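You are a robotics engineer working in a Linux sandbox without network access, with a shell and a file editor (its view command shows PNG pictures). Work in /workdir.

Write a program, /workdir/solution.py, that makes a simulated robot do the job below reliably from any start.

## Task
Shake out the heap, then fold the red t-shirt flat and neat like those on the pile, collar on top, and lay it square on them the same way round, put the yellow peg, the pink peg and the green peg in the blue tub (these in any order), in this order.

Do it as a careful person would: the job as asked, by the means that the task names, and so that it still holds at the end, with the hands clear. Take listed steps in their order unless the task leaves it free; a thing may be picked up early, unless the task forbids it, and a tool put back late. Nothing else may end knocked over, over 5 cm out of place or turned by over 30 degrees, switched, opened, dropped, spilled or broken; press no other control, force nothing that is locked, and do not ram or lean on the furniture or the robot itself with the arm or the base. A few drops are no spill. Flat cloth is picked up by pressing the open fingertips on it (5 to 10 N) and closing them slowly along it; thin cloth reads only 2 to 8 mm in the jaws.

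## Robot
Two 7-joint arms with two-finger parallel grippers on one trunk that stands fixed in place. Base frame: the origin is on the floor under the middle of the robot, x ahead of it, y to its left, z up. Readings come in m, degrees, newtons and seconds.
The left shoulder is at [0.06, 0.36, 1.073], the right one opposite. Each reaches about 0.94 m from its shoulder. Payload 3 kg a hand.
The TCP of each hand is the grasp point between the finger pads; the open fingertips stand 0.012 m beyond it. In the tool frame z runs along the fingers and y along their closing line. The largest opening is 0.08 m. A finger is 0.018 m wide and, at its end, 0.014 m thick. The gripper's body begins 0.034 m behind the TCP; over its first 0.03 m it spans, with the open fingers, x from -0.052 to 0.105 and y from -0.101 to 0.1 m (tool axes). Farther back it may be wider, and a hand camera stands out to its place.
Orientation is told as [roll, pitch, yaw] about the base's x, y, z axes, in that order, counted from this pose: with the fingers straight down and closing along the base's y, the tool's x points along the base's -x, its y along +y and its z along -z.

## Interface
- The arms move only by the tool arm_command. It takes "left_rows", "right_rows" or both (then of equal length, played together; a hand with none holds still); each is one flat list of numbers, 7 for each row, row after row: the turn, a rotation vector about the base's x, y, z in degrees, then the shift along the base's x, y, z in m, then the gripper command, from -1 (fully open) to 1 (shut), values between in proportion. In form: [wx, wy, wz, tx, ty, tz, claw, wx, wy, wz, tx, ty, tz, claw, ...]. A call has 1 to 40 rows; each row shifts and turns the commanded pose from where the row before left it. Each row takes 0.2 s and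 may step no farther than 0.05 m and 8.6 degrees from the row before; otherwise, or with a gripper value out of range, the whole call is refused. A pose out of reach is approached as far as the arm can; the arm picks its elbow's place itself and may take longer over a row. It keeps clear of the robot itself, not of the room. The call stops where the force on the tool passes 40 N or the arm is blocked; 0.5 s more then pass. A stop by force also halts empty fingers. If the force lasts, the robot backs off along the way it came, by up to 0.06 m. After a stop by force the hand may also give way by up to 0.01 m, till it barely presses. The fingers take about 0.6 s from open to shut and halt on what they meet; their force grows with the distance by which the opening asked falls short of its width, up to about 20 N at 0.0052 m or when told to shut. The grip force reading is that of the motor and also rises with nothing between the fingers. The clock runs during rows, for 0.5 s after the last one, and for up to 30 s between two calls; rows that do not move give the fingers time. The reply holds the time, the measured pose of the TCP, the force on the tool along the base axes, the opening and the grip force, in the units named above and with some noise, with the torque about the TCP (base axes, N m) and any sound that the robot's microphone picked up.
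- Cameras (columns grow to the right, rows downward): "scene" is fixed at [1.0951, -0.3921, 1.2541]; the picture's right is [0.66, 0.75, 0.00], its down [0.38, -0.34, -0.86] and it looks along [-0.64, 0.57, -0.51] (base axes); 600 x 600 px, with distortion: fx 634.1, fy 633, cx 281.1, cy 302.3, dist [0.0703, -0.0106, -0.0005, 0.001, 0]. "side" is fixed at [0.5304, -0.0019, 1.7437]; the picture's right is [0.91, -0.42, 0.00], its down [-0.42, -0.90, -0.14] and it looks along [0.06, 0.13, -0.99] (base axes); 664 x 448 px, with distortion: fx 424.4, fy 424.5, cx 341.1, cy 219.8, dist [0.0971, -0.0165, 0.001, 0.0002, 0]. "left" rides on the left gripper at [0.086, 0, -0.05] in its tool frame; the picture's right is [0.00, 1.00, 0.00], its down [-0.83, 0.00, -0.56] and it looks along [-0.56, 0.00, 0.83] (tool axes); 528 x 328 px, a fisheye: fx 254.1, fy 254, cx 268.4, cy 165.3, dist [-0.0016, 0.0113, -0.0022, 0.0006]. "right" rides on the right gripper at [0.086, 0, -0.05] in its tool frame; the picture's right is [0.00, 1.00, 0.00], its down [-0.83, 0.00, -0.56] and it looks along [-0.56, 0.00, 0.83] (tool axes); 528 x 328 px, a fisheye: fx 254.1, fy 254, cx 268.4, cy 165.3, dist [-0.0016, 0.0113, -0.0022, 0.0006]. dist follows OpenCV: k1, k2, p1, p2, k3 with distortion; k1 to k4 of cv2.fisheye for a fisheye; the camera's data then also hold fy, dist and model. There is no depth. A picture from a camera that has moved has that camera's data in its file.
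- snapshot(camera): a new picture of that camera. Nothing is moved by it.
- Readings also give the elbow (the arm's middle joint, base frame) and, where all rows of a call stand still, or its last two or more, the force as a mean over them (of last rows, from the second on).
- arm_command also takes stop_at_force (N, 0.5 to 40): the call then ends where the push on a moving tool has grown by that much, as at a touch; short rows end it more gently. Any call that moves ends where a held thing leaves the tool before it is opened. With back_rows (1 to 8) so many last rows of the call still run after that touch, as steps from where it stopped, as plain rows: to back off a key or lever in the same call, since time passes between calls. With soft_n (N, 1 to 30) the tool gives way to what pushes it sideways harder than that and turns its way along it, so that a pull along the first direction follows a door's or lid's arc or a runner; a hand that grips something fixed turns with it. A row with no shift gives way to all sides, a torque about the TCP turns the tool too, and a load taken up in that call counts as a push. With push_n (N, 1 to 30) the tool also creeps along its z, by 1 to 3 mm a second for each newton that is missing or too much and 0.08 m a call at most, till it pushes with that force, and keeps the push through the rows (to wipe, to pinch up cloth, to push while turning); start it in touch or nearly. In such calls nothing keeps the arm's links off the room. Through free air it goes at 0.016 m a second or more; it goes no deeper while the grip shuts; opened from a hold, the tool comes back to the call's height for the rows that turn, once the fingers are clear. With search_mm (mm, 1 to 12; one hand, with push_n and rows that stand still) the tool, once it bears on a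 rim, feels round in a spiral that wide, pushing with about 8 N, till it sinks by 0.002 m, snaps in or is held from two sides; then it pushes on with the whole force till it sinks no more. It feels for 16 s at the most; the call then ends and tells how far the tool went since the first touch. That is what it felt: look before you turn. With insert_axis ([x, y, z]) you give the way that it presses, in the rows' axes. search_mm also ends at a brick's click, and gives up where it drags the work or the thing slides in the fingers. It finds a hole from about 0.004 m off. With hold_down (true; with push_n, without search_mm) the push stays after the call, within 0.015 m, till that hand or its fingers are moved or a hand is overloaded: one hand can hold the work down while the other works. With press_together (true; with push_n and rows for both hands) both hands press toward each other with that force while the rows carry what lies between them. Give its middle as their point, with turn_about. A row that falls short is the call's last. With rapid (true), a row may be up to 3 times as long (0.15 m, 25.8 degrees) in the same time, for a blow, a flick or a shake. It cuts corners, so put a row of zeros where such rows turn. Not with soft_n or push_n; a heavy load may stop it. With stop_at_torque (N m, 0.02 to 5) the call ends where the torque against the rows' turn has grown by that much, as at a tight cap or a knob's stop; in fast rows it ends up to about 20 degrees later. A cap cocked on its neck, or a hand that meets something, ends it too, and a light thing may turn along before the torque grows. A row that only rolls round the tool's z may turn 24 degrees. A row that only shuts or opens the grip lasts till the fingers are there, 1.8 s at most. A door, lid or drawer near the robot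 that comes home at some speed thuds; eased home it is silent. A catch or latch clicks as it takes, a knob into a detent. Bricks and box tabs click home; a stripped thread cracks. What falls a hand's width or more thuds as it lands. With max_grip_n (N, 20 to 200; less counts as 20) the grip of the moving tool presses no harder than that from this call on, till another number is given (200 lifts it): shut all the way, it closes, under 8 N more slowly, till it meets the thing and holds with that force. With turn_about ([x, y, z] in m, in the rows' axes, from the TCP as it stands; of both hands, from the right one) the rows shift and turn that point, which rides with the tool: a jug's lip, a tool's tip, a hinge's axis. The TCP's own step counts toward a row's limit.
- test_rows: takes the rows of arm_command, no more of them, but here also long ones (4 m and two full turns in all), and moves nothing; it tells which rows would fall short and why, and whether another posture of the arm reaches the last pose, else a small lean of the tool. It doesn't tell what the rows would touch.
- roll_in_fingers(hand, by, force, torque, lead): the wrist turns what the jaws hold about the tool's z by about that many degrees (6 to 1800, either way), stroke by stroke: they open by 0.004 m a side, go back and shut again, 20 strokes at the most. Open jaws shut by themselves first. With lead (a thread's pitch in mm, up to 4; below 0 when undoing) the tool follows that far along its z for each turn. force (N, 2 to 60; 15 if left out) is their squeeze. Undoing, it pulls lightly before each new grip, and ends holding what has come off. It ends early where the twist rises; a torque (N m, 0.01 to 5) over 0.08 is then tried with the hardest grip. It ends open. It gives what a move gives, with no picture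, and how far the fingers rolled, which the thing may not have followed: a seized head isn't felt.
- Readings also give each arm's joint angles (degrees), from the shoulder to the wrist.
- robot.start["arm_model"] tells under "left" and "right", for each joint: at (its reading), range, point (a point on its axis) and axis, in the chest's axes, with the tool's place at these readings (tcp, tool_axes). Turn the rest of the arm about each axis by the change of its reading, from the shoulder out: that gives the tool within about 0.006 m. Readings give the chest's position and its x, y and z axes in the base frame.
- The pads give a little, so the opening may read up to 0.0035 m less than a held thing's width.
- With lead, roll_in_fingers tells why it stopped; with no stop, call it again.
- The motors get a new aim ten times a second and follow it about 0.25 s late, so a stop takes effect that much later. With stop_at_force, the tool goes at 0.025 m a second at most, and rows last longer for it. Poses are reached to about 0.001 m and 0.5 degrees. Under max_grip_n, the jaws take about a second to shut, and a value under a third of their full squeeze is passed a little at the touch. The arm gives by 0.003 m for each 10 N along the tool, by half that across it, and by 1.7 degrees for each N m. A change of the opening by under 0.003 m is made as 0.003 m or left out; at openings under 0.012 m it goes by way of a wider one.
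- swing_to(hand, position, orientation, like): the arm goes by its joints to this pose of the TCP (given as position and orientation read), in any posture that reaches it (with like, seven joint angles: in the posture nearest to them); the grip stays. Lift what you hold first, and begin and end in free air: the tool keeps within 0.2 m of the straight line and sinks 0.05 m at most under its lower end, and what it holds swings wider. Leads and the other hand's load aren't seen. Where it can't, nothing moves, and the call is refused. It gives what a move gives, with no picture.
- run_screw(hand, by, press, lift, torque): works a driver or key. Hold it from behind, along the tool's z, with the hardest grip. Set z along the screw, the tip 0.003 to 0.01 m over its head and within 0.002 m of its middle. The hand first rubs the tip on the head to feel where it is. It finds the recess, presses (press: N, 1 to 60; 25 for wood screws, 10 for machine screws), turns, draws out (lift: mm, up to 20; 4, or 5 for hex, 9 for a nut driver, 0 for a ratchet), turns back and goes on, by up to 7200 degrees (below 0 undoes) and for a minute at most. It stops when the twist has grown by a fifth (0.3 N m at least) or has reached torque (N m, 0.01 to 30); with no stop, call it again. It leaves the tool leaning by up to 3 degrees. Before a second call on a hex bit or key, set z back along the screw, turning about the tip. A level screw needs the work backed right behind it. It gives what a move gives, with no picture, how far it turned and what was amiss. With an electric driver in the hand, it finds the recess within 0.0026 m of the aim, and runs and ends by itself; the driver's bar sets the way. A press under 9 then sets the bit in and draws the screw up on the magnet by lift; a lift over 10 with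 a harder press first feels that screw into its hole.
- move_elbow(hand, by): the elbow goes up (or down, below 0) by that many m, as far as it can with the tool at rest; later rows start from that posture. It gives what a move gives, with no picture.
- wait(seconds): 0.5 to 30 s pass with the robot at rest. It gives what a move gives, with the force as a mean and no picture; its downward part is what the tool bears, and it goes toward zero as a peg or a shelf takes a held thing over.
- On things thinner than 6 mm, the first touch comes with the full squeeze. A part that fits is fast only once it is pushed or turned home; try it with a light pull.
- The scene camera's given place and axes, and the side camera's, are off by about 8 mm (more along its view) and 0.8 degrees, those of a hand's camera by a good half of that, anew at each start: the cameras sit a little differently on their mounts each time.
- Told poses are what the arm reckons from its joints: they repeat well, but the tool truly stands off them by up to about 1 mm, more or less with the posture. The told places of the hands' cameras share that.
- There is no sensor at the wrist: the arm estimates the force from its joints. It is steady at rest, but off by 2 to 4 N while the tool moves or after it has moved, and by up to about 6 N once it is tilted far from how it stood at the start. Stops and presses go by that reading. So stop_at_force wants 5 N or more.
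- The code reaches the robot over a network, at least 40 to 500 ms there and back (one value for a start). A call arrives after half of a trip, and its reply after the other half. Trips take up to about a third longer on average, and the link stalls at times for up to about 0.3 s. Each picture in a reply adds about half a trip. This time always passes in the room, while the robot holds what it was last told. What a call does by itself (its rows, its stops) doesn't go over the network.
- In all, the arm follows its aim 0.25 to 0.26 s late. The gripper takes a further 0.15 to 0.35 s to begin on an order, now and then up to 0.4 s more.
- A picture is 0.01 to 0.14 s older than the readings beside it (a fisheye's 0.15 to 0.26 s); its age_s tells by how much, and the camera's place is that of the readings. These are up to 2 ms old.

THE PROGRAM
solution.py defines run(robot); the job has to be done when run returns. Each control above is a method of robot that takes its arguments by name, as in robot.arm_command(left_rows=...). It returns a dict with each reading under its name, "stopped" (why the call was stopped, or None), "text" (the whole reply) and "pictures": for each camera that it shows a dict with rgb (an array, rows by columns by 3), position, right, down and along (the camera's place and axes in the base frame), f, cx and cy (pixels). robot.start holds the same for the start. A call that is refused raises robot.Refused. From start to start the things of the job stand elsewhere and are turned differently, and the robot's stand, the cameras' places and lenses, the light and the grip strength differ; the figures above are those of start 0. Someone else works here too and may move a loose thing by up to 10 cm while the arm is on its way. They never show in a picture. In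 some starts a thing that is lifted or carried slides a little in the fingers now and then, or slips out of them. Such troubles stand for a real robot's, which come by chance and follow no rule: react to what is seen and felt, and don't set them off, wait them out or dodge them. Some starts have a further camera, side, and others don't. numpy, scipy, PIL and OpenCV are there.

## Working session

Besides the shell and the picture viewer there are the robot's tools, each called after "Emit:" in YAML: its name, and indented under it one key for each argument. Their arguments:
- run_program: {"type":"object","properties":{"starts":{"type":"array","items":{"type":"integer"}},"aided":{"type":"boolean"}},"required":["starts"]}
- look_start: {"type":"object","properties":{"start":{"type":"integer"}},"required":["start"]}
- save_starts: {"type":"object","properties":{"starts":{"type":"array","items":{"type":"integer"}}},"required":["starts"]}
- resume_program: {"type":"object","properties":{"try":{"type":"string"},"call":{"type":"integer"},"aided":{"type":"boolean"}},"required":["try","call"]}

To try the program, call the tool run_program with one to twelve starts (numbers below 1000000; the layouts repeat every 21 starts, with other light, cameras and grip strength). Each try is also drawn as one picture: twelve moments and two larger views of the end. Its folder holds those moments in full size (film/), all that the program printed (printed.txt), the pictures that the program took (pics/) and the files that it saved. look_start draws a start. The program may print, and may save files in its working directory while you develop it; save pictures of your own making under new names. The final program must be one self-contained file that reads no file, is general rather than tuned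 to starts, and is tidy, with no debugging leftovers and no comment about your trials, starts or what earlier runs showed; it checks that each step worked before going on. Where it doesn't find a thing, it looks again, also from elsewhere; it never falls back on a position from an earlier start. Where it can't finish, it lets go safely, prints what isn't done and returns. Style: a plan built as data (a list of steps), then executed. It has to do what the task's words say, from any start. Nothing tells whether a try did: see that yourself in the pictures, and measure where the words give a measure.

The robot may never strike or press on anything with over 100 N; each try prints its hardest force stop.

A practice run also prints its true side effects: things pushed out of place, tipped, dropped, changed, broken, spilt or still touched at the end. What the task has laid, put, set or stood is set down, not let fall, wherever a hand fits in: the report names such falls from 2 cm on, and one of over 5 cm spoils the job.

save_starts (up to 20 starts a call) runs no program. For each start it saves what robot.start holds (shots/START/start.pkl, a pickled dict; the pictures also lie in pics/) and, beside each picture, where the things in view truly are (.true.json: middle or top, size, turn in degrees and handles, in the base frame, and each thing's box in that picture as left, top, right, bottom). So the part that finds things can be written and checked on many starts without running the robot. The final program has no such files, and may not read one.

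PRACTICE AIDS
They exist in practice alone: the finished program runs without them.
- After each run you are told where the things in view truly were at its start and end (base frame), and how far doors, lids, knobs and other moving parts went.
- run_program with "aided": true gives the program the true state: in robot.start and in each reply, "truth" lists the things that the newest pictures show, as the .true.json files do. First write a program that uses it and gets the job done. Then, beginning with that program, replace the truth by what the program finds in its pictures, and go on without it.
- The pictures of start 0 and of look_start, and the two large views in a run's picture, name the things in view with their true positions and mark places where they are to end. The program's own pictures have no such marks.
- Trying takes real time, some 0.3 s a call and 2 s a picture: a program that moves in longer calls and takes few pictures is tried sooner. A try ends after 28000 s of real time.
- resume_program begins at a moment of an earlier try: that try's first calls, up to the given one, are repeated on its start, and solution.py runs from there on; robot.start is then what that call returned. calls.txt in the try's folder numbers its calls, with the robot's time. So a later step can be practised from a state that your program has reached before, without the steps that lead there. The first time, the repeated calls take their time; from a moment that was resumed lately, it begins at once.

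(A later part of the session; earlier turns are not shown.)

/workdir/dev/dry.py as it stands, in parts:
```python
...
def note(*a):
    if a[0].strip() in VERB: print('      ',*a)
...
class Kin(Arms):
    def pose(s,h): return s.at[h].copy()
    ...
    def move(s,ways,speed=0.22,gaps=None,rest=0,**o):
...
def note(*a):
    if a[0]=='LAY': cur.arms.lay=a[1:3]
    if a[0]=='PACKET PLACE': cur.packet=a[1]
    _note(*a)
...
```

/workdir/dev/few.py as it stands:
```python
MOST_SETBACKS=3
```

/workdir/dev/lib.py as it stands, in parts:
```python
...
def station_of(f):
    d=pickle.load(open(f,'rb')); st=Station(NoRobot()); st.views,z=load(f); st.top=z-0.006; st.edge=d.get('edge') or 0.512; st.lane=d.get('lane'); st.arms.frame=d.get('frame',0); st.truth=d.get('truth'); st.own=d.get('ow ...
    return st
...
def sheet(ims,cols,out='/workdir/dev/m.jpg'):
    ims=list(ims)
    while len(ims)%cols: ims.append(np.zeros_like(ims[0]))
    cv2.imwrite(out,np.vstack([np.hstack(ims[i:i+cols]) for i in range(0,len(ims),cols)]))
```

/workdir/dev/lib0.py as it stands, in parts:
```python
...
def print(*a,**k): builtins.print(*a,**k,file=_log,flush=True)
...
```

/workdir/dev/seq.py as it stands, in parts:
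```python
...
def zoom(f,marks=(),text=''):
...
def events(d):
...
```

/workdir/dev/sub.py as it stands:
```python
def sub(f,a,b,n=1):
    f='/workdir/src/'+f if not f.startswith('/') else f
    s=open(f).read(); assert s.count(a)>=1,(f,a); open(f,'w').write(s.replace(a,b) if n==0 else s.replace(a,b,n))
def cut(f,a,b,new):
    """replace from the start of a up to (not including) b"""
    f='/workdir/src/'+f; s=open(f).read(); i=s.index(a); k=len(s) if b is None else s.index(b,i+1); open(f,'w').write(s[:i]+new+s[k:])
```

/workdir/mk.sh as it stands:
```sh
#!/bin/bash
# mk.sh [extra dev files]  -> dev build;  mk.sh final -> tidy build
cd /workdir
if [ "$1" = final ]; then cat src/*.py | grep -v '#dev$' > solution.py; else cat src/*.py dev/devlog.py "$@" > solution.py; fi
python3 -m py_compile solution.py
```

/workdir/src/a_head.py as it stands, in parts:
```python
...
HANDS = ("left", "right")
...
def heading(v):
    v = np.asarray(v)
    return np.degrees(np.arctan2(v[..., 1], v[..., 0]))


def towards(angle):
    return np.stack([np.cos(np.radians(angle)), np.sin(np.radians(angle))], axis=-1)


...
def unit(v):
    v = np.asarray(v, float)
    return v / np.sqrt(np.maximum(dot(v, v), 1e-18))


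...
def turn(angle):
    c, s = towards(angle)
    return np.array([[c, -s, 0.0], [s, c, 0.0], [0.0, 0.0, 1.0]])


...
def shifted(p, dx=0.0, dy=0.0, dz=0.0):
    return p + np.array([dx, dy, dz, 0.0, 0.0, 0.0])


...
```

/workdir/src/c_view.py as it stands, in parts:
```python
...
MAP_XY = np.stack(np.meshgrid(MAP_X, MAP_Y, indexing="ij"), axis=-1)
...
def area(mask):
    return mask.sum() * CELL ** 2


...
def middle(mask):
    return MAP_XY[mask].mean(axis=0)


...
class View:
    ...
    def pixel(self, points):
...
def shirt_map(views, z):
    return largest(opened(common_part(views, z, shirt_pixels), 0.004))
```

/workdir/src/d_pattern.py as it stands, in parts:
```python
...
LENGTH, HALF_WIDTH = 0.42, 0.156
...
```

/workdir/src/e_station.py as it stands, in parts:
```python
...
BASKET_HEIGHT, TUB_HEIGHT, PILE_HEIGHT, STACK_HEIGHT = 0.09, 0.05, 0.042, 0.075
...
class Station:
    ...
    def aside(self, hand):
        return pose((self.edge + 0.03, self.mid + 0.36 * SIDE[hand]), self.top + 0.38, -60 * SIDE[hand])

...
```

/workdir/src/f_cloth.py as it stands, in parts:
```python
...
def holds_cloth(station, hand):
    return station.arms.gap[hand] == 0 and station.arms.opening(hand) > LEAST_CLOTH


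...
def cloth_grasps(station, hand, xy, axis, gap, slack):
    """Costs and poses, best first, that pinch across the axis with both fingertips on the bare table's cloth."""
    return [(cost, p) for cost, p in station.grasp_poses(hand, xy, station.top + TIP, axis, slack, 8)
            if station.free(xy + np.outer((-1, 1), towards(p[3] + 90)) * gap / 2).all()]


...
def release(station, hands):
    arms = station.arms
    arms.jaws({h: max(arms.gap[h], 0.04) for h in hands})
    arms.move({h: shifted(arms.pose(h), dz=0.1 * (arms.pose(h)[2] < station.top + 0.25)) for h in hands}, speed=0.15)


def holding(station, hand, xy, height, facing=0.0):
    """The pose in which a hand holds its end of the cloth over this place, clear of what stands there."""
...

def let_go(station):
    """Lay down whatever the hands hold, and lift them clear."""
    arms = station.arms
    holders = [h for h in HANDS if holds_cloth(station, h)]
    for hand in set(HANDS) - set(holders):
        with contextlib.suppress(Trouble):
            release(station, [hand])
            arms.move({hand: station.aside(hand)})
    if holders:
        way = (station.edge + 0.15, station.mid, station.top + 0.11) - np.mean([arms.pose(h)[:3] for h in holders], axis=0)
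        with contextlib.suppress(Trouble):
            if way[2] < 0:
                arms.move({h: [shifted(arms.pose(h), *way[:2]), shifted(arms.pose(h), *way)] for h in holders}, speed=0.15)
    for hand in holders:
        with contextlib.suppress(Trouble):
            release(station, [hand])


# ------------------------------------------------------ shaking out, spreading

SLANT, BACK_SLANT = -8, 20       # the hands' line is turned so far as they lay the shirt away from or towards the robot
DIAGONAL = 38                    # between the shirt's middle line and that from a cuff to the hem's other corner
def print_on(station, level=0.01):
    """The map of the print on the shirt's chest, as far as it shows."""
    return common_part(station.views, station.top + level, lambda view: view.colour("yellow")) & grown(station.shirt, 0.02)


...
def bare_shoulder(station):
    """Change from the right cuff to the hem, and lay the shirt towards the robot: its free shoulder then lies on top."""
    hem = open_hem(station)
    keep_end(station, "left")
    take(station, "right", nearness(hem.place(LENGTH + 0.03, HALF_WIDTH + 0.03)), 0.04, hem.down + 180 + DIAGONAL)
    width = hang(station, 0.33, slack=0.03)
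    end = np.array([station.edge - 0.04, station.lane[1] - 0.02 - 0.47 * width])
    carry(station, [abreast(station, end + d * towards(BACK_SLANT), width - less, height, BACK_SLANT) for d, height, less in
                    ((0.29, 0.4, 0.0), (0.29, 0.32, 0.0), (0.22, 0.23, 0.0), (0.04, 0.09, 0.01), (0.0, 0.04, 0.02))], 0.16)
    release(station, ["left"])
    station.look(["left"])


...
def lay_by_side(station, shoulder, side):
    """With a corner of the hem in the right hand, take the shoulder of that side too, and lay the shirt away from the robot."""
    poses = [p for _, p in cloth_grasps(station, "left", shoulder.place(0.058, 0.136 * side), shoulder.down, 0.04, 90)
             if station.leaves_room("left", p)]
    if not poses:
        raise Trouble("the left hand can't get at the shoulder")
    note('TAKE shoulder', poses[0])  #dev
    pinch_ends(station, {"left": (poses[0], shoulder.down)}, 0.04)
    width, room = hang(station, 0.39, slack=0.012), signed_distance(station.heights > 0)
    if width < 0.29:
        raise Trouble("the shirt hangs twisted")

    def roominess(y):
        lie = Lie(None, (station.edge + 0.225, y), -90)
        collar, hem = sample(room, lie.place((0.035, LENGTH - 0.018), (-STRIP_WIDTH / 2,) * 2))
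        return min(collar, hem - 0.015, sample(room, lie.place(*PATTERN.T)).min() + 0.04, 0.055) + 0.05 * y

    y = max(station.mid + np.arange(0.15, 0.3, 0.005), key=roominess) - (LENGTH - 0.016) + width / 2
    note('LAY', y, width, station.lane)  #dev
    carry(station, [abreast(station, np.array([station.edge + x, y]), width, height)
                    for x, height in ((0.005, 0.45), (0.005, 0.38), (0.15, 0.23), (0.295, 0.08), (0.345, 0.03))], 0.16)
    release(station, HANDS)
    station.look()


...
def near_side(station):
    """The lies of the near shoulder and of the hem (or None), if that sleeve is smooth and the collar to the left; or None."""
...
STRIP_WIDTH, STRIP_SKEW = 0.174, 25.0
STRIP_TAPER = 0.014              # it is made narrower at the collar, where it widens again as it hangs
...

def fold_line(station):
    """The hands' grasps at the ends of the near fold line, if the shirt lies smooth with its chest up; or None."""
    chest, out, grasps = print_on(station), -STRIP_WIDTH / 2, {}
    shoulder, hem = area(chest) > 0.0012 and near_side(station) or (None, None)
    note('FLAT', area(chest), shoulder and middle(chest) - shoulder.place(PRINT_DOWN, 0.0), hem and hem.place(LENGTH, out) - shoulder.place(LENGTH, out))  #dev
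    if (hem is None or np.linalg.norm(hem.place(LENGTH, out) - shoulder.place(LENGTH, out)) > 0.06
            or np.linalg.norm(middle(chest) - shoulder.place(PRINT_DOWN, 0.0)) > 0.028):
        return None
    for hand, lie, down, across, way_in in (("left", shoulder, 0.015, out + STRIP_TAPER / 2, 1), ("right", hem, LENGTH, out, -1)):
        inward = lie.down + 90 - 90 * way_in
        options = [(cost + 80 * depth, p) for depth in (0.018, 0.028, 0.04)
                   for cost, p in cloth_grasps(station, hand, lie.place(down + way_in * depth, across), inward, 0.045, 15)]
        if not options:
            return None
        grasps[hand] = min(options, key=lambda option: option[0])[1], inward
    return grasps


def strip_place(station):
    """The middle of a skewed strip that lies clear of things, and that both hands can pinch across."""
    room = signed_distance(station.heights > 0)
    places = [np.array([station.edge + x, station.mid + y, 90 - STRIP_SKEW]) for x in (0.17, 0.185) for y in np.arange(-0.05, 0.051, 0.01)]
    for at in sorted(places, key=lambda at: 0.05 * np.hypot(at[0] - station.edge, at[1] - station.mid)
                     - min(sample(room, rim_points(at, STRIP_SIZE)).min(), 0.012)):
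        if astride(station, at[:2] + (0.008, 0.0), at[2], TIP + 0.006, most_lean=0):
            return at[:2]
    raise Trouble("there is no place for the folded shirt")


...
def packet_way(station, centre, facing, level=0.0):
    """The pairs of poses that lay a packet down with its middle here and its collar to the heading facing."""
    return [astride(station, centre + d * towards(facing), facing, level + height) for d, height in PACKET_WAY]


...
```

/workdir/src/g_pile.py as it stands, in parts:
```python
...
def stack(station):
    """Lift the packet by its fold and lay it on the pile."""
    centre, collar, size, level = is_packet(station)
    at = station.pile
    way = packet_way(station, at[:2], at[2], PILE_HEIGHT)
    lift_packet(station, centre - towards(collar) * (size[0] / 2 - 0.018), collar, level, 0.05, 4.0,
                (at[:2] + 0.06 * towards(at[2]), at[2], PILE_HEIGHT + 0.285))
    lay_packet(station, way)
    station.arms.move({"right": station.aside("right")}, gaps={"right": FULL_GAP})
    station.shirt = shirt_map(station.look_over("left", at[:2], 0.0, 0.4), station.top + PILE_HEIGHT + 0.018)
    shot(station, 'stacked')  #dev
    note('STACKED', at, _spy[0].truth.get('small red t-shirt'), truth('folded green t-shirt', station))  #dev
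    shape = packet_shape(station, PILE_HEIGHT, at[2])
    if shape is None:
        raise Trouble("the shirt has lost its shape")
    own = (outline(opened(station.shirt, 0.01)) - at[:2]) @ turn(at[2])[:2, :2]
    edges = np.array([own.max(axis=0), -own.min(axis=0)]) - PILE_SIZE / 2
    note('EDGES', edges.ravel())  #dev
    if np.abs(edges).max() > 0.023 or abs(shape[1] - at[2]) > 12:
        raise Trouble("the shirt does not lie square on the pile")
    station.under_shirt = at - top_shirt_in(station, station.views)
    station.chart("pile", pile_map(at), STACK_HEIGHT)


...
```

View /workdir/dev/m.jpg

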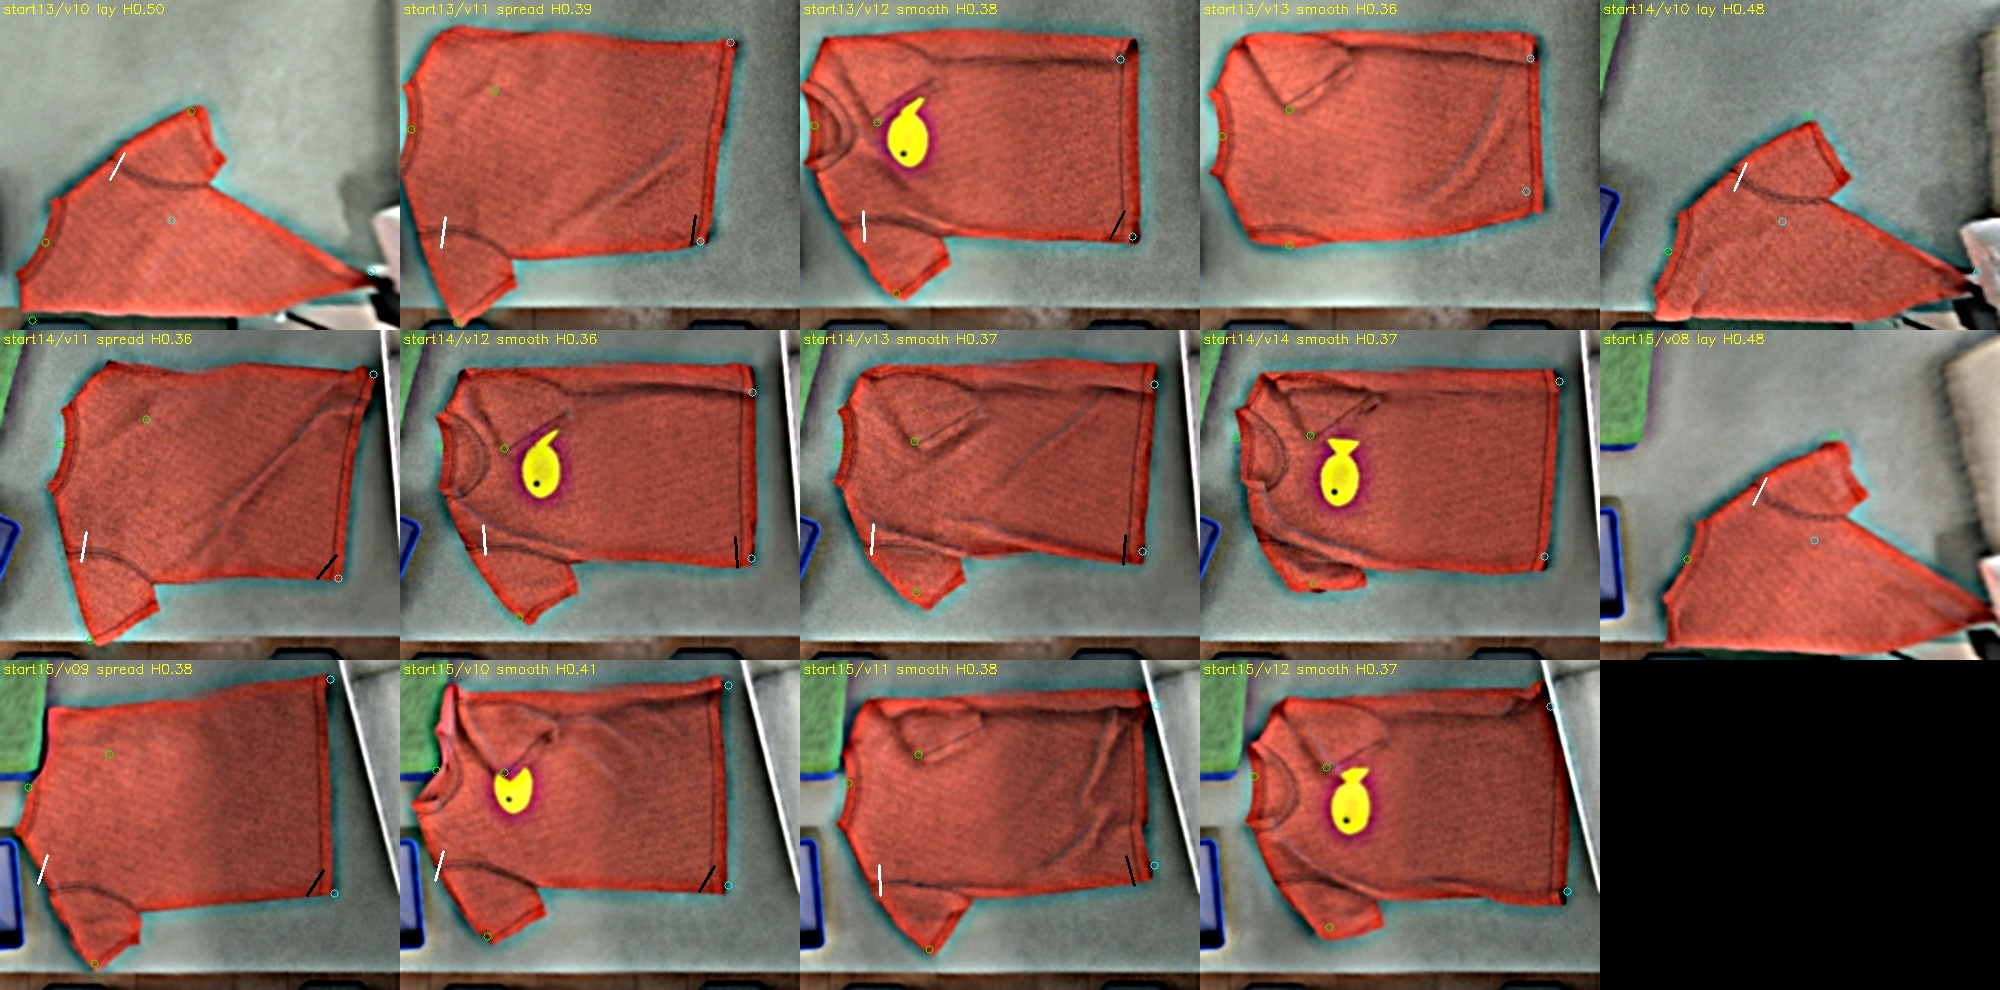

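```bash
cd /workdir && cat > dev/chain.py <<'EOF'
"""chain.py RUN [starts]: last flat, strip, packet and the view on the pile"""
exec(open('/workdir/dev/seq.py').read().split("if __name__")[0])
ims=[]
for d in sorted(glob.glob(f'/workdir/runs/{sys.argv[1]}*'),key=lambda d:int(d.split('start')[1])):
    if len(sys.argv)>2 and d.split('start')[1] not in sys.argv[2:]: continue
    ev=events(d)
    for i,e in enumerate(ev):
        if e[3]=='fold' and e[4]:
            row=[zoom(*x[:3]) for x in ev[i-1:i+2] if x[0].endswith('look.pkl')]
            nxt=[k for k in range(i+1,len(ev)) if ev[k][3] in('shake',)]; stop=nxt[0] if nxt else len(ev)
            o=[x for x in ev[i:stop] if x[3]=='lay' and x[0].endswith('over.pkl')]
            if o:
                st=station_of(o[0][0]); v=st.views[0]; c=middle(shirt_map(st.views,st.top+0.06))
                g=np.stack(np.meshgrid((HH/2-np.arange(HH))*0.001+c[0],(WW/2-np.arange(WW))*0.001+c[1],indexing='ij'),-1)
                im=cv2.remap(v.picture['rgb'],v.pixel(np.dstack([g,np.full((HH,WW),st.top+0.055)])).astype(np.float32),None,cv2.INTER_CUBIC)[...,::-1].astype(float)
                row.append(np.clip(im+1.5*(cv2.GaussianBlur(im,(0,0),1.2)-cv2.GaussianBlur(im,(0,0),9)),0,255).astype(np.uint8))
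            ims+=(row+[np.zeros((HH,WW,3),np.uint8)]*4)[:4]
k=float(os.environ.get('K',1)); sheet([cv2.resize(i,None,fx=k,fy=k,interpolation=cv2.INTER_AREA) for i in ims],4 if k>0.7 else 8)
EOF
python3 dev/chain.py 042; for n in 0 3 5 6 11; do echo == $n; sed -n '/STEP spread/,$p' runs/042_start$n/log.txt | grep -E "^(FLAT|SHAPE|EDGES|PILE|SERIES|STACKED)" | cut -c1-190 | uniq; done
```

```text
== 0
FLAT 0.002208 [-0.014  0.007] [-0.004  0.003]
SHAPE [ 0.685 -0.12 ] 66.5953140258789 [0.427 0.166] fill 0.893 print [0.01  0.007] 0.0033
SHAPE [ 0.671 -0.205] 0.0 [0.222 0.19 ] fill 0.892 print [-0.004  0.007] 0.0027
PILE [0.883 0.189 5.194] ('truly', array([0.893, 0.19 , 0.771]), np.float64(-84.25)) ('truly', array([0.897, 0.194, 0.75 ]), np.float64(-86.25))
SERIES [0.761 0.005 0.   ] [np.float64(0.17242418411635863)] 0.173070855631122
PILE [ 0.756 -0.     1.245] ('truly', array([0.766, 0.002, 0.771]), np.float64(-90.25)) ('truly', array([0.768, 0.002, 0.75 ]), np.float64(-91.25))
SHAPE [ 0.669 -0.203] 2.726311206817627 [0.222 0.193] fill 0.889 print [-0.002  0.007] 0.0026
STACKED [ 0.756 -0.     1.245] {'name': 'small red t-shirt', 'centre': [0.736, -0.015, 0.795], 'corners': [[0.633, -0.097, 0.785], [0.853, -0.104, 0.787], [0.85, 0.086, 0.787], [0.639, 0.057
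SHAPE [ 0.738 -0.002] 0.0 [0.236 0.196] fill 0.874 print [0.007 0.001] 0.0039
EDGES [-0.018  0.001  0.023  0.006]
== 3
FLAT 0.0025039999999999997 [-0.004  0.   ] [-0.018  0.006]
SHAPE [ 0.683 -0.077] 65.55604553222656 [0.435 0.175] fill 0.908 print [ 0.008 -0.009] 0.0035
SHAPE [ 0.659 -0.164] 0.0 [0.23  0.188] fill 0.894 print [ 0.001 -0.009] 0.0032
PILE [ 0.882  0.278 -5.44 ] ('truly', array([0.888, 0.273, 0.771]), np.float64(-94.75)) ('truly', array([0.889, 0.27 , 0.75 ]), np.float64(-96.75))
SERIES [  0.773   0.086 -20.   ] [np.float64(0.07239768581039853)] 0.06407329683643755
PILE [  0.767   0.082 -18.435] ('truly', array([0.772, 0.08 , 0.771]), np.float64(-109.75)) ('truly', array([0.773, 0.082, 0.75 ]), np.float64(-110.75))
SHAPE [ 0.659 -0.164] 0.0 [0.23  0.188] fill 0.898 print [ 0.001 -0.009] 0.0032
STACKED [  0.767   0.082 -18.435] {'name': 'small red t-shirt', 'centre': [0.75, 0.082, 0.795], 'corners': [[0.826, -0.053, 0.781], [0.887, 0.13, 0.79], [0.69, 0.19, 0.804], [0.631, 0.043, 0
SHAPE [0.755 0.082] -19.179000854492188 [0.237 0.198] fill 0.853 print [ 0.008 -0.005] 0.0038
EDGES [-0.009 -0.001  0.015  0.01 ]
== 5
FLAT 0.002888 [-0.003 -0.002] [-0.012 -0.008]
SHAPE [ 0.715 -0.013] 62.73625946044922 [0.429 0.177] fill 0.891 print [0.004 0.013] 0.0018
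SHAPE [ 0.67  -0.108] 0.0 [0.224 0.18 ] fill 0.915 print [-0.01  -0.001] 0.0023
PILE [ 0.891  0.374 -2.545] ('truly', array([0.891, 0.378, 0.771]), np.float64(-93.0)) ('truly', array([0.892, 0.376, 0.75 ]), np.float64(-95.0))
SERIES [  0.781   0.09  -20.   ] [np.float64(0.10217683389715776)] 0.08925119470355239
PILE [  0.779   0.088 -19.231] ('truly', array([0.778, 0.093, 0.771]), np.float64(-110.0)) ('truly', array([0.778, 0.095, 0.75 ]), np.float64(-112.0))
SHAPE [ 0.669 -0.107] 0.0 [0.222 0.182] fill 0.908 print [-0.009 -0.002] 0.0022
STACKED [  0.779   0.088 -19.231] {'name': 'small red t-shirt', 'centre': [0.758, 0.091, 0.796], 'corners': [[0.865, -0.013, 0.787], [0.899, 0.141, 0.788], [0.696, 0.205, 0.801], [0.635, 0.0
SHAPE [0.767 0.08 ] -16.95531463623047 [0.242 0.193] fill 0.865 print [0.004 0.005] 0.0039
EDGES [-0.006 -0.006  0.015  0.012]
== 6
FLAT 0.003064 [-0.001  0.001] [ 0.011 -0.007]
SHAPE [ 0.683 -0.117] 65.13629913330078 [0.439 0.166] fill 0.936 print [0.004 0.006] 0.0031
SHAPE [ 0.66  -0.179] 0.0 [0.228 0.194] fill 0.876 print [-0.008  0.001] 0.003
PILE [0.883 0.255 0.   ] ('truly', array([0.883, 0.253, 0.771]), np.float64(-88.75)) ('truly', array([0.886, 0.255, 0.75 ]), np.float64(-90.75))
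SERIES [  0.775   0.027 -12.   ] [np.float64(0.10765149519056523)] 0.09912526111665224
PILE [  0.769   0.025 -10.081] ('truly', array([0.769, 0.025, 0.771]), np.float64(-100.75)) ('truly', array([0.77, 0.02, 0.75]), np.float64(-101.75))
SHAPE [ 0.661 -0.178] 0.0 [0.226 0.196] fill 0.876 print [-0.009 -0.001] 0.003
STACKED [  0.769   0.025 -10.081] {'name': 'small red t-shirt', 'centre': [0.753, 0.034, 0.795], 'corners': [[0.85, -0.066, 0.787], [0.873, 0.111, 0.791], [0.674, 0.128, 0.803], [0.642, -0.0
SHAPE [0.761 0.023] -10.203971862792969 [0.221 0.19 ] fill 0.901 print [ 0. -0.] 0.004
EDGES [-0.011 -0.003  0.003  0.003]
== 11
FLAT 0.003044 [-0.008  0.004] [-0.001 -0.002]
SHAPE [ 0.694 -0.099] 62.241458892822266 [0.432 0.172] fill 0.927 print [0.005 0.003] 0.002
SHAPE [ 0.665 -0.207] 1.1457629203796387 [0.228 0.196] fill 0.901 print [-0.006  0.001] 0.0025
PILE [ 0.85   0.209 -5.711] ('truly', array([0.847, 0.214, 0.771]), np.float64(-96.75)) ('truly', array([0.848, 0.209, 0.75 ]), np.float64(-97.75))
SERIES [  0.781   0.085 -20.   ] [np.float64(0.06399479177617508)] 0.050632880663817034
PILE [  0.78    0.088 -19.654] ('truly', array([0.779, 0.093, 0.771]), np.float64(-109.75)) ('truly', array([0.78 , 0.095, 0.75 ]), np.float64(-110.75))
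SHAPE [ 0.665 -0.209] 2.2025980949401855 [0.23  0.196] fill 0.892 print [-0.007  0.003] 0.0025
STACKED [  0.78    0.088 -19.654] {'name': 'small red t-shirt', 'centre': [0.77, 0.089, 0.796], 'corners': [[0.851, -0.034, 0.783], [0.911, 0.133, 0.781], [0.72, 0.201, 0.805], [0.653, 0.048
SHAPE [0.782 0.082] -22.01128387451172 [0.226 0.203] fill 0.862 print [0.009 0.004] 0.0035
EDGES [ 0.003 -0.001 -0.004  0.014]
```

View /workdir/dev/m.jpg

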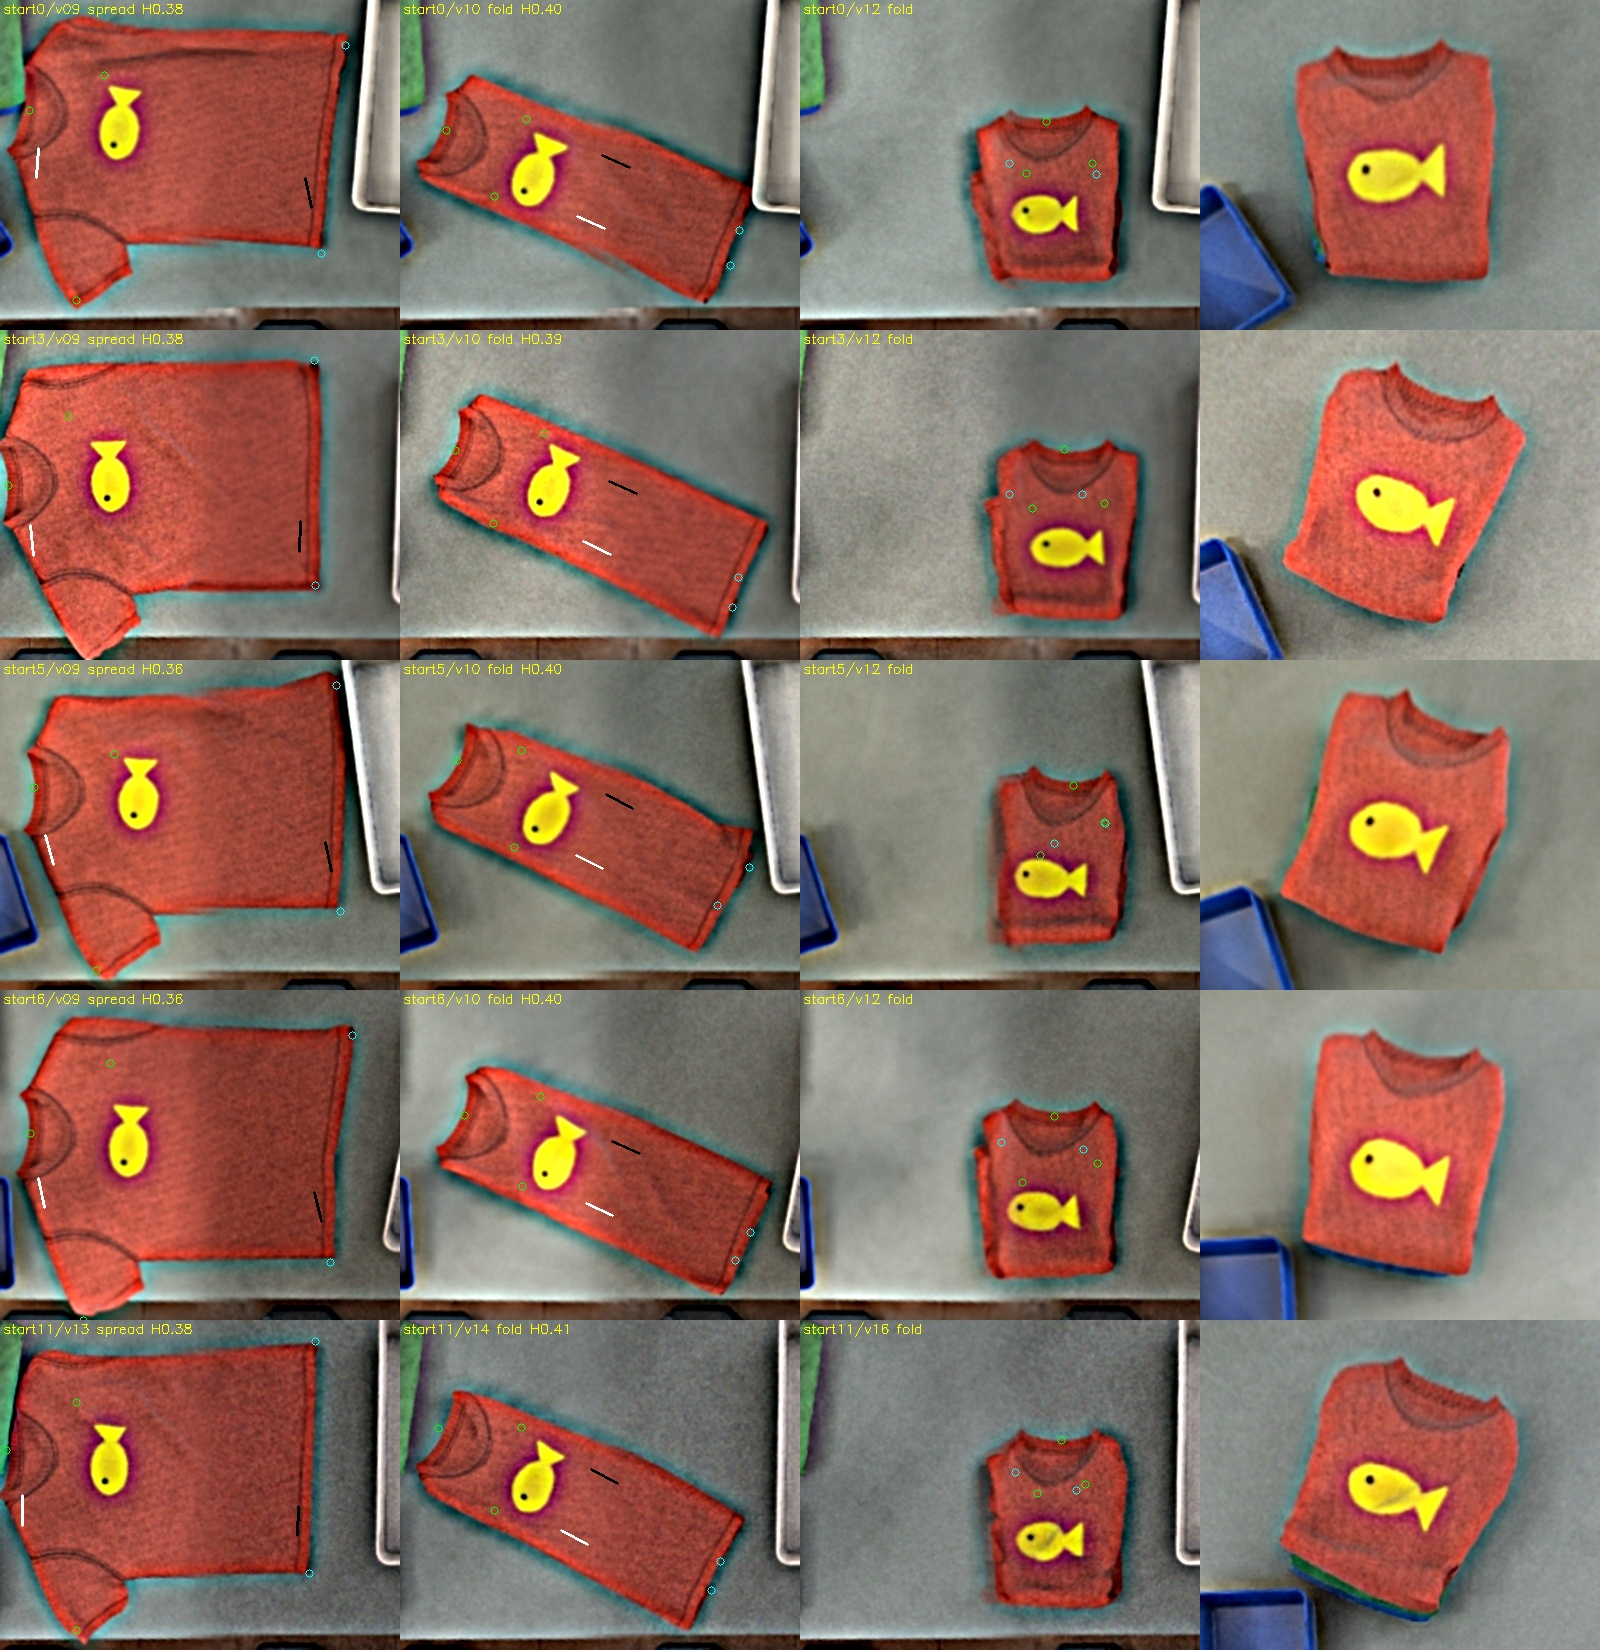

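```bash
cd /workdir && cat > /tmp/e.py <<'EOF'
exec(open('/workdir/dev/sub.py').read())
sub('f_cloth.py','end = np.array([station.edge - 0.04, station.lane[1]','end = np.array([station.edge + 0.025, station.lane[1]')
sub('f_cloth.py','((0.005, 0.45), (0.005, 0.38), (0.15, 0.23), (0.295, 0.08), (0.345, 0.03))','((-0.04, 0.46), (-0.04, 0.39), (0.13, 0.25), (0.295, 0.085), (0.345, 0.03))')
cut('f_cloth.py','def let_go','# ------------------------------------------------------ shaking','''def let_go(station):
    """Lay down whatever the hands hold, well on the table, and lift them clear."""
    arms, place = station.arms, np.array([station.edge + 0.17, station.mid])
    holders = [h for h in HANDS if holds_cloth(station, h)]
    for hand in set(HANDS) - set(holders):
        with contextlib.suppress(Trouble):
            release(station, [hand])
            arms.move({hand: station.aside(hand)})
    with contextlib.suppress(Trouble):
        if len(holders) == 1:
            arms.move({h: [shifted(arms.pose(h), dz=0.1), holding(station, h, place, 0.58), holding(station, h, place, 0.09)]
                       for h in holders}, speed=0.18)
        elif holders:
            way = np.append(place, station.top + 0.11) - (arms.pose("left") + arms.pose("right"))[:3] / 2
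            arms.move({h: [shifted(arms.pose(h), *way[:2], max(way[2], 0.0)), shifted(arms.pose(h), *way)] for h in holders}, speed=0.15)
    for hand in holders:
        with contextlib.suppress(Trouble):
            release(station, [hand])


''')
sub('g_pile.py','way = packet_way(station, at[:2], at[2], PILE_HEIGHT)\n    lift','way = packet_way(station, at[:2] + 0.006 * towards(at[2]), at[2], PILE_HEIGHT)\n    lift')
EOF
python3 /tmp/e.py; cat > dev/t_flat.py <<'EOF'
exec(open('/workdir/dev/seq.py').read().split("if __name__")[0])
for run in sys.argv[1:]:
  for d in sorted(glob.glob(f'/workdir/runs/{run}*'),key=lambda d:int(d.split('start')[1])):
    ev=events(d)
    for i,e in enumerate(ev):
        if e[3] not in('spread','smooth') or not e[4]: continue
        st=station_of(e[0]); st.shirt=shirt_map(st.views,st.top+0.006); chest=print_on(st)
        if area(chest)<0.001: continue
        l=near_side(st)
        if not l or l[1] is None: continue
        s,h=l; a=s.place(0.015,-0.08); b=h.place(LENGTH,-0.087); u=unit(b-a); n=towards(heading(u)+90); P=MAP_XY[chest]-a
        print(d[-11:],e[0][-12:-9],e[2],'len %.3f along %.3f near end %.3f mid %.3f'%(np.linalg.norm(b-a),(P@u).mean(),np.percentile(P@n,2),(P@n).mean()),'down %.0f %.0f %.0f'%(s.down,heading(u),h.down),'area %.4f'%area(st.shirt),'->',ev[i+1][2] if i+1<len(ev) else '')
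EOF
python3 dev/t_flat.py 041 042
```

```text
/041_start2 v08 spread H0.38 len 0.398 along 0.134 near end 0.027 mid 0.063 down -88 -87 -85 area 0.1155 -> fold H0.39
/041_start4 v42 smooth H0.36 len 0.410 along 0.128 near end 0.043 mid 0.080 down -89 -92 -89 area 0.1312 -> fold H0.39
/041_start5 v07 spread H0.35 len 0.353 along 0.134 near end 0.030 mid 0.046 down -76 -75 -80 area 0.0912 -> smooth H0.31
/041_start7 v11 smooth H0.36 len 0.409 along 0.134 near end 0.050 mid 0.087 down -86 -90 -97 area 0.1256 -> fold H0.41
041_start10 v10 spread H0.38 len 0.393 along 0.146 near end 0.006 mid 0.040 down -79 -71 -63 area 0.0985 -> smooth H0.37
041_start12 v11 smooth H0.33 len 0.404 along 0.129 near end 0.040 mid 0.076 down -93 -89 -88 area 0.1254 -> fold H0.37
041_start12 v38 spread H0.32 len 0.363 along 0.129 near end 0.027 mid 0.063 down -87 -85 -83 area 0.1037 -> fold H0.35
041_start12 v50 smooth H0.27 len 0.367 along 0.120 near end 0.028 mid 0.063 down -96 -96 -91 area 0.1090 -> smooth H0.31
041_start12 v52 smooth H0.33 len 0.395 along 0.123 near end 0.027 mid 0.063 down -88 -91 -89 area 0.1224 -> fold H0.38
041_start15 v10 smooth H0.28 len 0.377 along 0.135 near end 0.038 mid 0.075 down -90 -87 -77 area 0.1090 -> smooth H0.30
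041_start20 v14 spread H0.33 len 0.381 along 0.129 near end 0.026 mid 0.060 down -85 -80 -79 area 0.1019 -> fold H0.42
041_start20 v31 smooth H0.37 len 0.406 along 0.127 near end 0.035 mid 0.070 down -84 -87 -86 area 0.1198 -> fold H0.39
/042_start0 v09 spread H0.38 len 0.403 along 0.128 near end 0.034 mid 0.069 down -95 -96 -95 area 0.1218 -> fold H0.40
/042_start3 v09 spread H0.38 len 0.398 along 0.129 near end 0.045 mid 0.084 down -86 -89 -90 area 0.1311 -> fold H0.39
/042_start5 v09 spread H0.36 len 0.413 along 0.133 near end 0.048 mid 0.083 down -89 -91 -93 area 0.1269 -> fold H0.40
/042_start6 v09 spread H0.36 len 0.411 along 0.135 near end 0.039 mid 0.077 down -94 -93 -92 area 0.1353 -> fold H0.40
042_start11 v13 spread H0.38 len 0.407 along 0.130 near end 0.039 mid 0.075 down -91 -92 -92 area 0.1263 -> fold H0.41
042_start13 v12 smooth H0.38 len 0.403 along 0.116 near end 0.035 mid 0.061 down -88 -90 -89 area 0.1172 -> smooth H0.36
042_start14 v12 smooth H0.36 len 0.404 along 0.125 near end 0.025 mid 0.056 down -87 -93 -91 area 0.1121 -> smooth H0.37
042_start15 v10 smooth H0.41 len 0.404 along 0.122 near end 0.027 mid 0.049 down -105 -94 -91 area 0.1110 -> smooth H0.38
042_start15 v12 smooth H0.37 len 0.413 along 0.127 near end 0.026 mid 0.060 down -87 -92 -90 area 0.1180 -> 
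```

```bash
cd /workdir && cat > /tmp/e.py <<'EOF'
exec(open('/workdir/dev/sub.py').read())
cut('f_cloth.py','def fold_line','def strip_place','''def fold_line(station):
    """The hands' grasps at the ends of the near fold line, if the shirt lies smooth with its chest up; or None."""
    chest, grasps = print_on(station), {}
    shoulder, hem = area(chest) > 0.001 and near_side(station) or (None, None)
    if hem is None:
        return None
    ends = shoulder.place(0.015, (STRIP_TAPER - STRIP_WIDTH) / 2), hem.place(LENGTH, -STRIP_WIDTH / 2)
    line = ends[1] - ends[0]
    print_at = (middle(chest) - ends[0]) @ turn(heading(line))[:2, :2]
    note('FLAT', area(chest), np.linalg.norm(line), heading(line), print_at)  #dev
    if not 0.385 < np.linalg.norm(line) < 0.43 or (np.abs(print_at - (0.128, 0.073)) > (0.02, 0.028)).any():
        return None
    for hand, end, inward in zip(HANDS, ends, heading(line) + np.array([0, 180])):
        options = [(cost + 80 * depth, p) for depth in (0.018, 0.028, 0.04)
                   for cost, p in cloth_grasps(station, hand, end + depth * towards(inward), inward, 0.045, 15)]
        if not options:
            return None
        grasps[hand] = min(options, key=lambda option: option[0])[1], inward
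    return grasps


''')
EOF
python3 /tmp/e.py; (V="TAKE shoulder" python3 dev/dry.py 0 1 2 3 4 5 6 7 8 10 > /tmp/a.txt 2>&1 & V="TAKE shoulder" python3 dev/dry.py 11 12 13 14 15 17 18 19 20 > /tmp/b.txt 2>&1; wait; cat /tmp/a.txt /tmp/b.txt | cut -c1-200)
```

```text
0 lane [-0.366  0.096] edge 0.521 top 0.741 frame -0.8
       TAKE shoulder [  0.788  -0.028   0.753 -51.903  11.106 -14.165]
       TAKE shoulder [  0.618   0.026   0.753 -86.072  -0.685   9.977]
1 lane [-0.33   0.132] edge 0.515 top 0.740 frame 0.2
       TAKE shoulder [   0.783    0.023    0.752 -139.122    7.561    6.544]
       TAKE shoulder [  0.595   0.074   0.752 -90.92    0.161   9.999]
2 lane [-0.396  0.136] edge 0.519 top 0.740 frame 0.0
       TAKE shoulder [   0.772    0.047    0.752 -104.889    0.      -0.   ]
       TAKE shoulder [  0.606   0.067   0.752 -93.718   0.649   9.979]
3 lane [-0.346  0.184] edge 0.513 top 0.740 frame 0.0
       TAKE shoulder [   0.779    0.069    0.752 -111.417    0.      -0.   ]
       TAKE shoulder [  0.611   0.107   0.752 -90.638   0.111   9.999]
4 lane [-0.328  0.168] edge 0.517 top 0.740 frame 0.0
    ! ['take', 'pinch_ends', 'pinch'] {'hit left': ((-0.005), 2, ((0.82), (0.13), (0.76), (-128.67), (15.0), (18.74)))}
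    ! ['take', 'pinch_ends', 'pinch'] {'hit left': ((-0.017), 0, ((0.82), (0.13), (0.75), (-128.67), (15.0), (18.74)))}
       TAKE shoulder [  0.803   0.031   0.752 -53.031   6.014  -7.99 ]
       TAKE shoulder [  0.599   0.109   0.752 -93.05    0.532   9.986]
5 lane [-0.246  0.196] edge 0.521 top 0.740 frame 0.0
       TAKE shoulder [   0.767    0.099    0.752 -106.123    0.      -0.   ]
       TAKE shoulder [  0.602   0.133   0.752 -92.066   0.361   9.993]
6 lane [-0.366  0.138] edge 0.515 top 0.741 frame 0.8
       TAKE shoulder [   0.787    0.036    0.753 -109.708    3.766   -1.349]
       TAKE shoulder [  0.611   0.055   0.753 -84.313  -0.991   9.951]
7 lane [-0.312  0.224] edge 0.519 top 0.740 frame -0.2
       TAKE shoulder [   0.783    0.116    0.752 -106.895    2.906    9.568]
       TAKE shoulder [  0.584   0.147   0.752 -94.939   0.861   9.963]
8 lane [-0.296  0.204] edge 0.517 top 0.740 frame 0.0
       TAKE shoulder [   0.786    0.092    0.752 -109.591    0.      -0.   ]
       TAKE shoulder [  0.597   0.161   0.752 -91.359   0.237   9.997]
10 lane [-0.232  0.24 ] edge 0.517 top 0.740 frame 0.0
       TAKE shoulder [   0.779    0.126    0.752 -125.713    0.      -0.   ]
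       TAKE shoulder [  0.605   0.138   0.752 -58.431   0.      0.   ]
11 lane [-0.376  0.116] edge 0.521 top 0.741 frame -0.2
       TAKE shoulder [  0.787   0.014   0.753 -48.842   6.581  -7.529]
       TAKE shoulder [  0.612   0.039   0.753 -87.081   0.      0.   ]
12 lane [-0.34   0.126] edge 0.511 top 0.740 frame -0.5
       TAKE shoulder [  0.79    0.015   0.752 -36.      8.09   -5.878]
       TAKE shoulder [  0.602   0.068   0.752 -87.713  -0.399   9.992]
13 lane [-0.307  0.222] edge 0.511 top 0.740 frame 0.0
       TAKE shoulder [   0.76     0.131    0.752 -104.162    0.      -0.   ]
       TAKE shoulder [  0.616   0.128   0.752 -90.918   0.16    9.999]
14 lane [-0.348  0.156] edge 0.515 top 0.740 frame 0.0
       TAKE shoulder [   0.776    0.051    0.752 -107.521    0.      -0.   ]
       TAKE shoulder [  0.58    0.075   0.752 -92.39    0.417   9.991]
15 lane [-0.176  0.232] edge 0.515 top 0.740 frame 0.0
       TAKE shoulder [   0.779    0.14     0.752 -105.882    2.737    9.618]
       TAKE shoulder [  0.609   0.201   0.752 -90.819   0.143   9.999]
17 lane [-0.274  0.238] edge 0.517 top 0.740 frame 0.0
       TAKE shoulder [   0.767    0.155    0.752 -104.85     2.563    9.666]
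       TAKE shoulder [  0.612   0.169   0.752 -89.497   0.      0.   ]
18 lane [-0.35   0.112] edge 0.511 top 0.740 frame 0.0
       TAKE shoulder [   0.762    0.036    0.752 -102.642    0.      -0.   ]
       TAKE shoulder [  0.603   0.051   0.752 -88.176  -0.318   9.995]
19 lane [-0.282  0.266] edge 0.517 top 0.740 frame 0.8
       TAKE shoulder [  0.758   0.19    0.752 -99.211   1.601   9.871]
       TAKE shoulder [  0.611   0.164   0.752 -88.648  -0.236   9.997]
20 lane [-0.378  0.146] edge 0.517 top 0.740 frame 0.5
       TAKE shoulder [   0.782    0.029    0.752 -127.171    6.042    7.968]
       TAKE shoulder [  0.601   0.059   0.752 -90.636   0.111   9.999]
```

```bash
cd /workdir && echo "MOST_SETBACKS=1" > dev/few.py && ./mk.sh dev/few.py && python3 -c "import solution"
```

```text
(no output)
```

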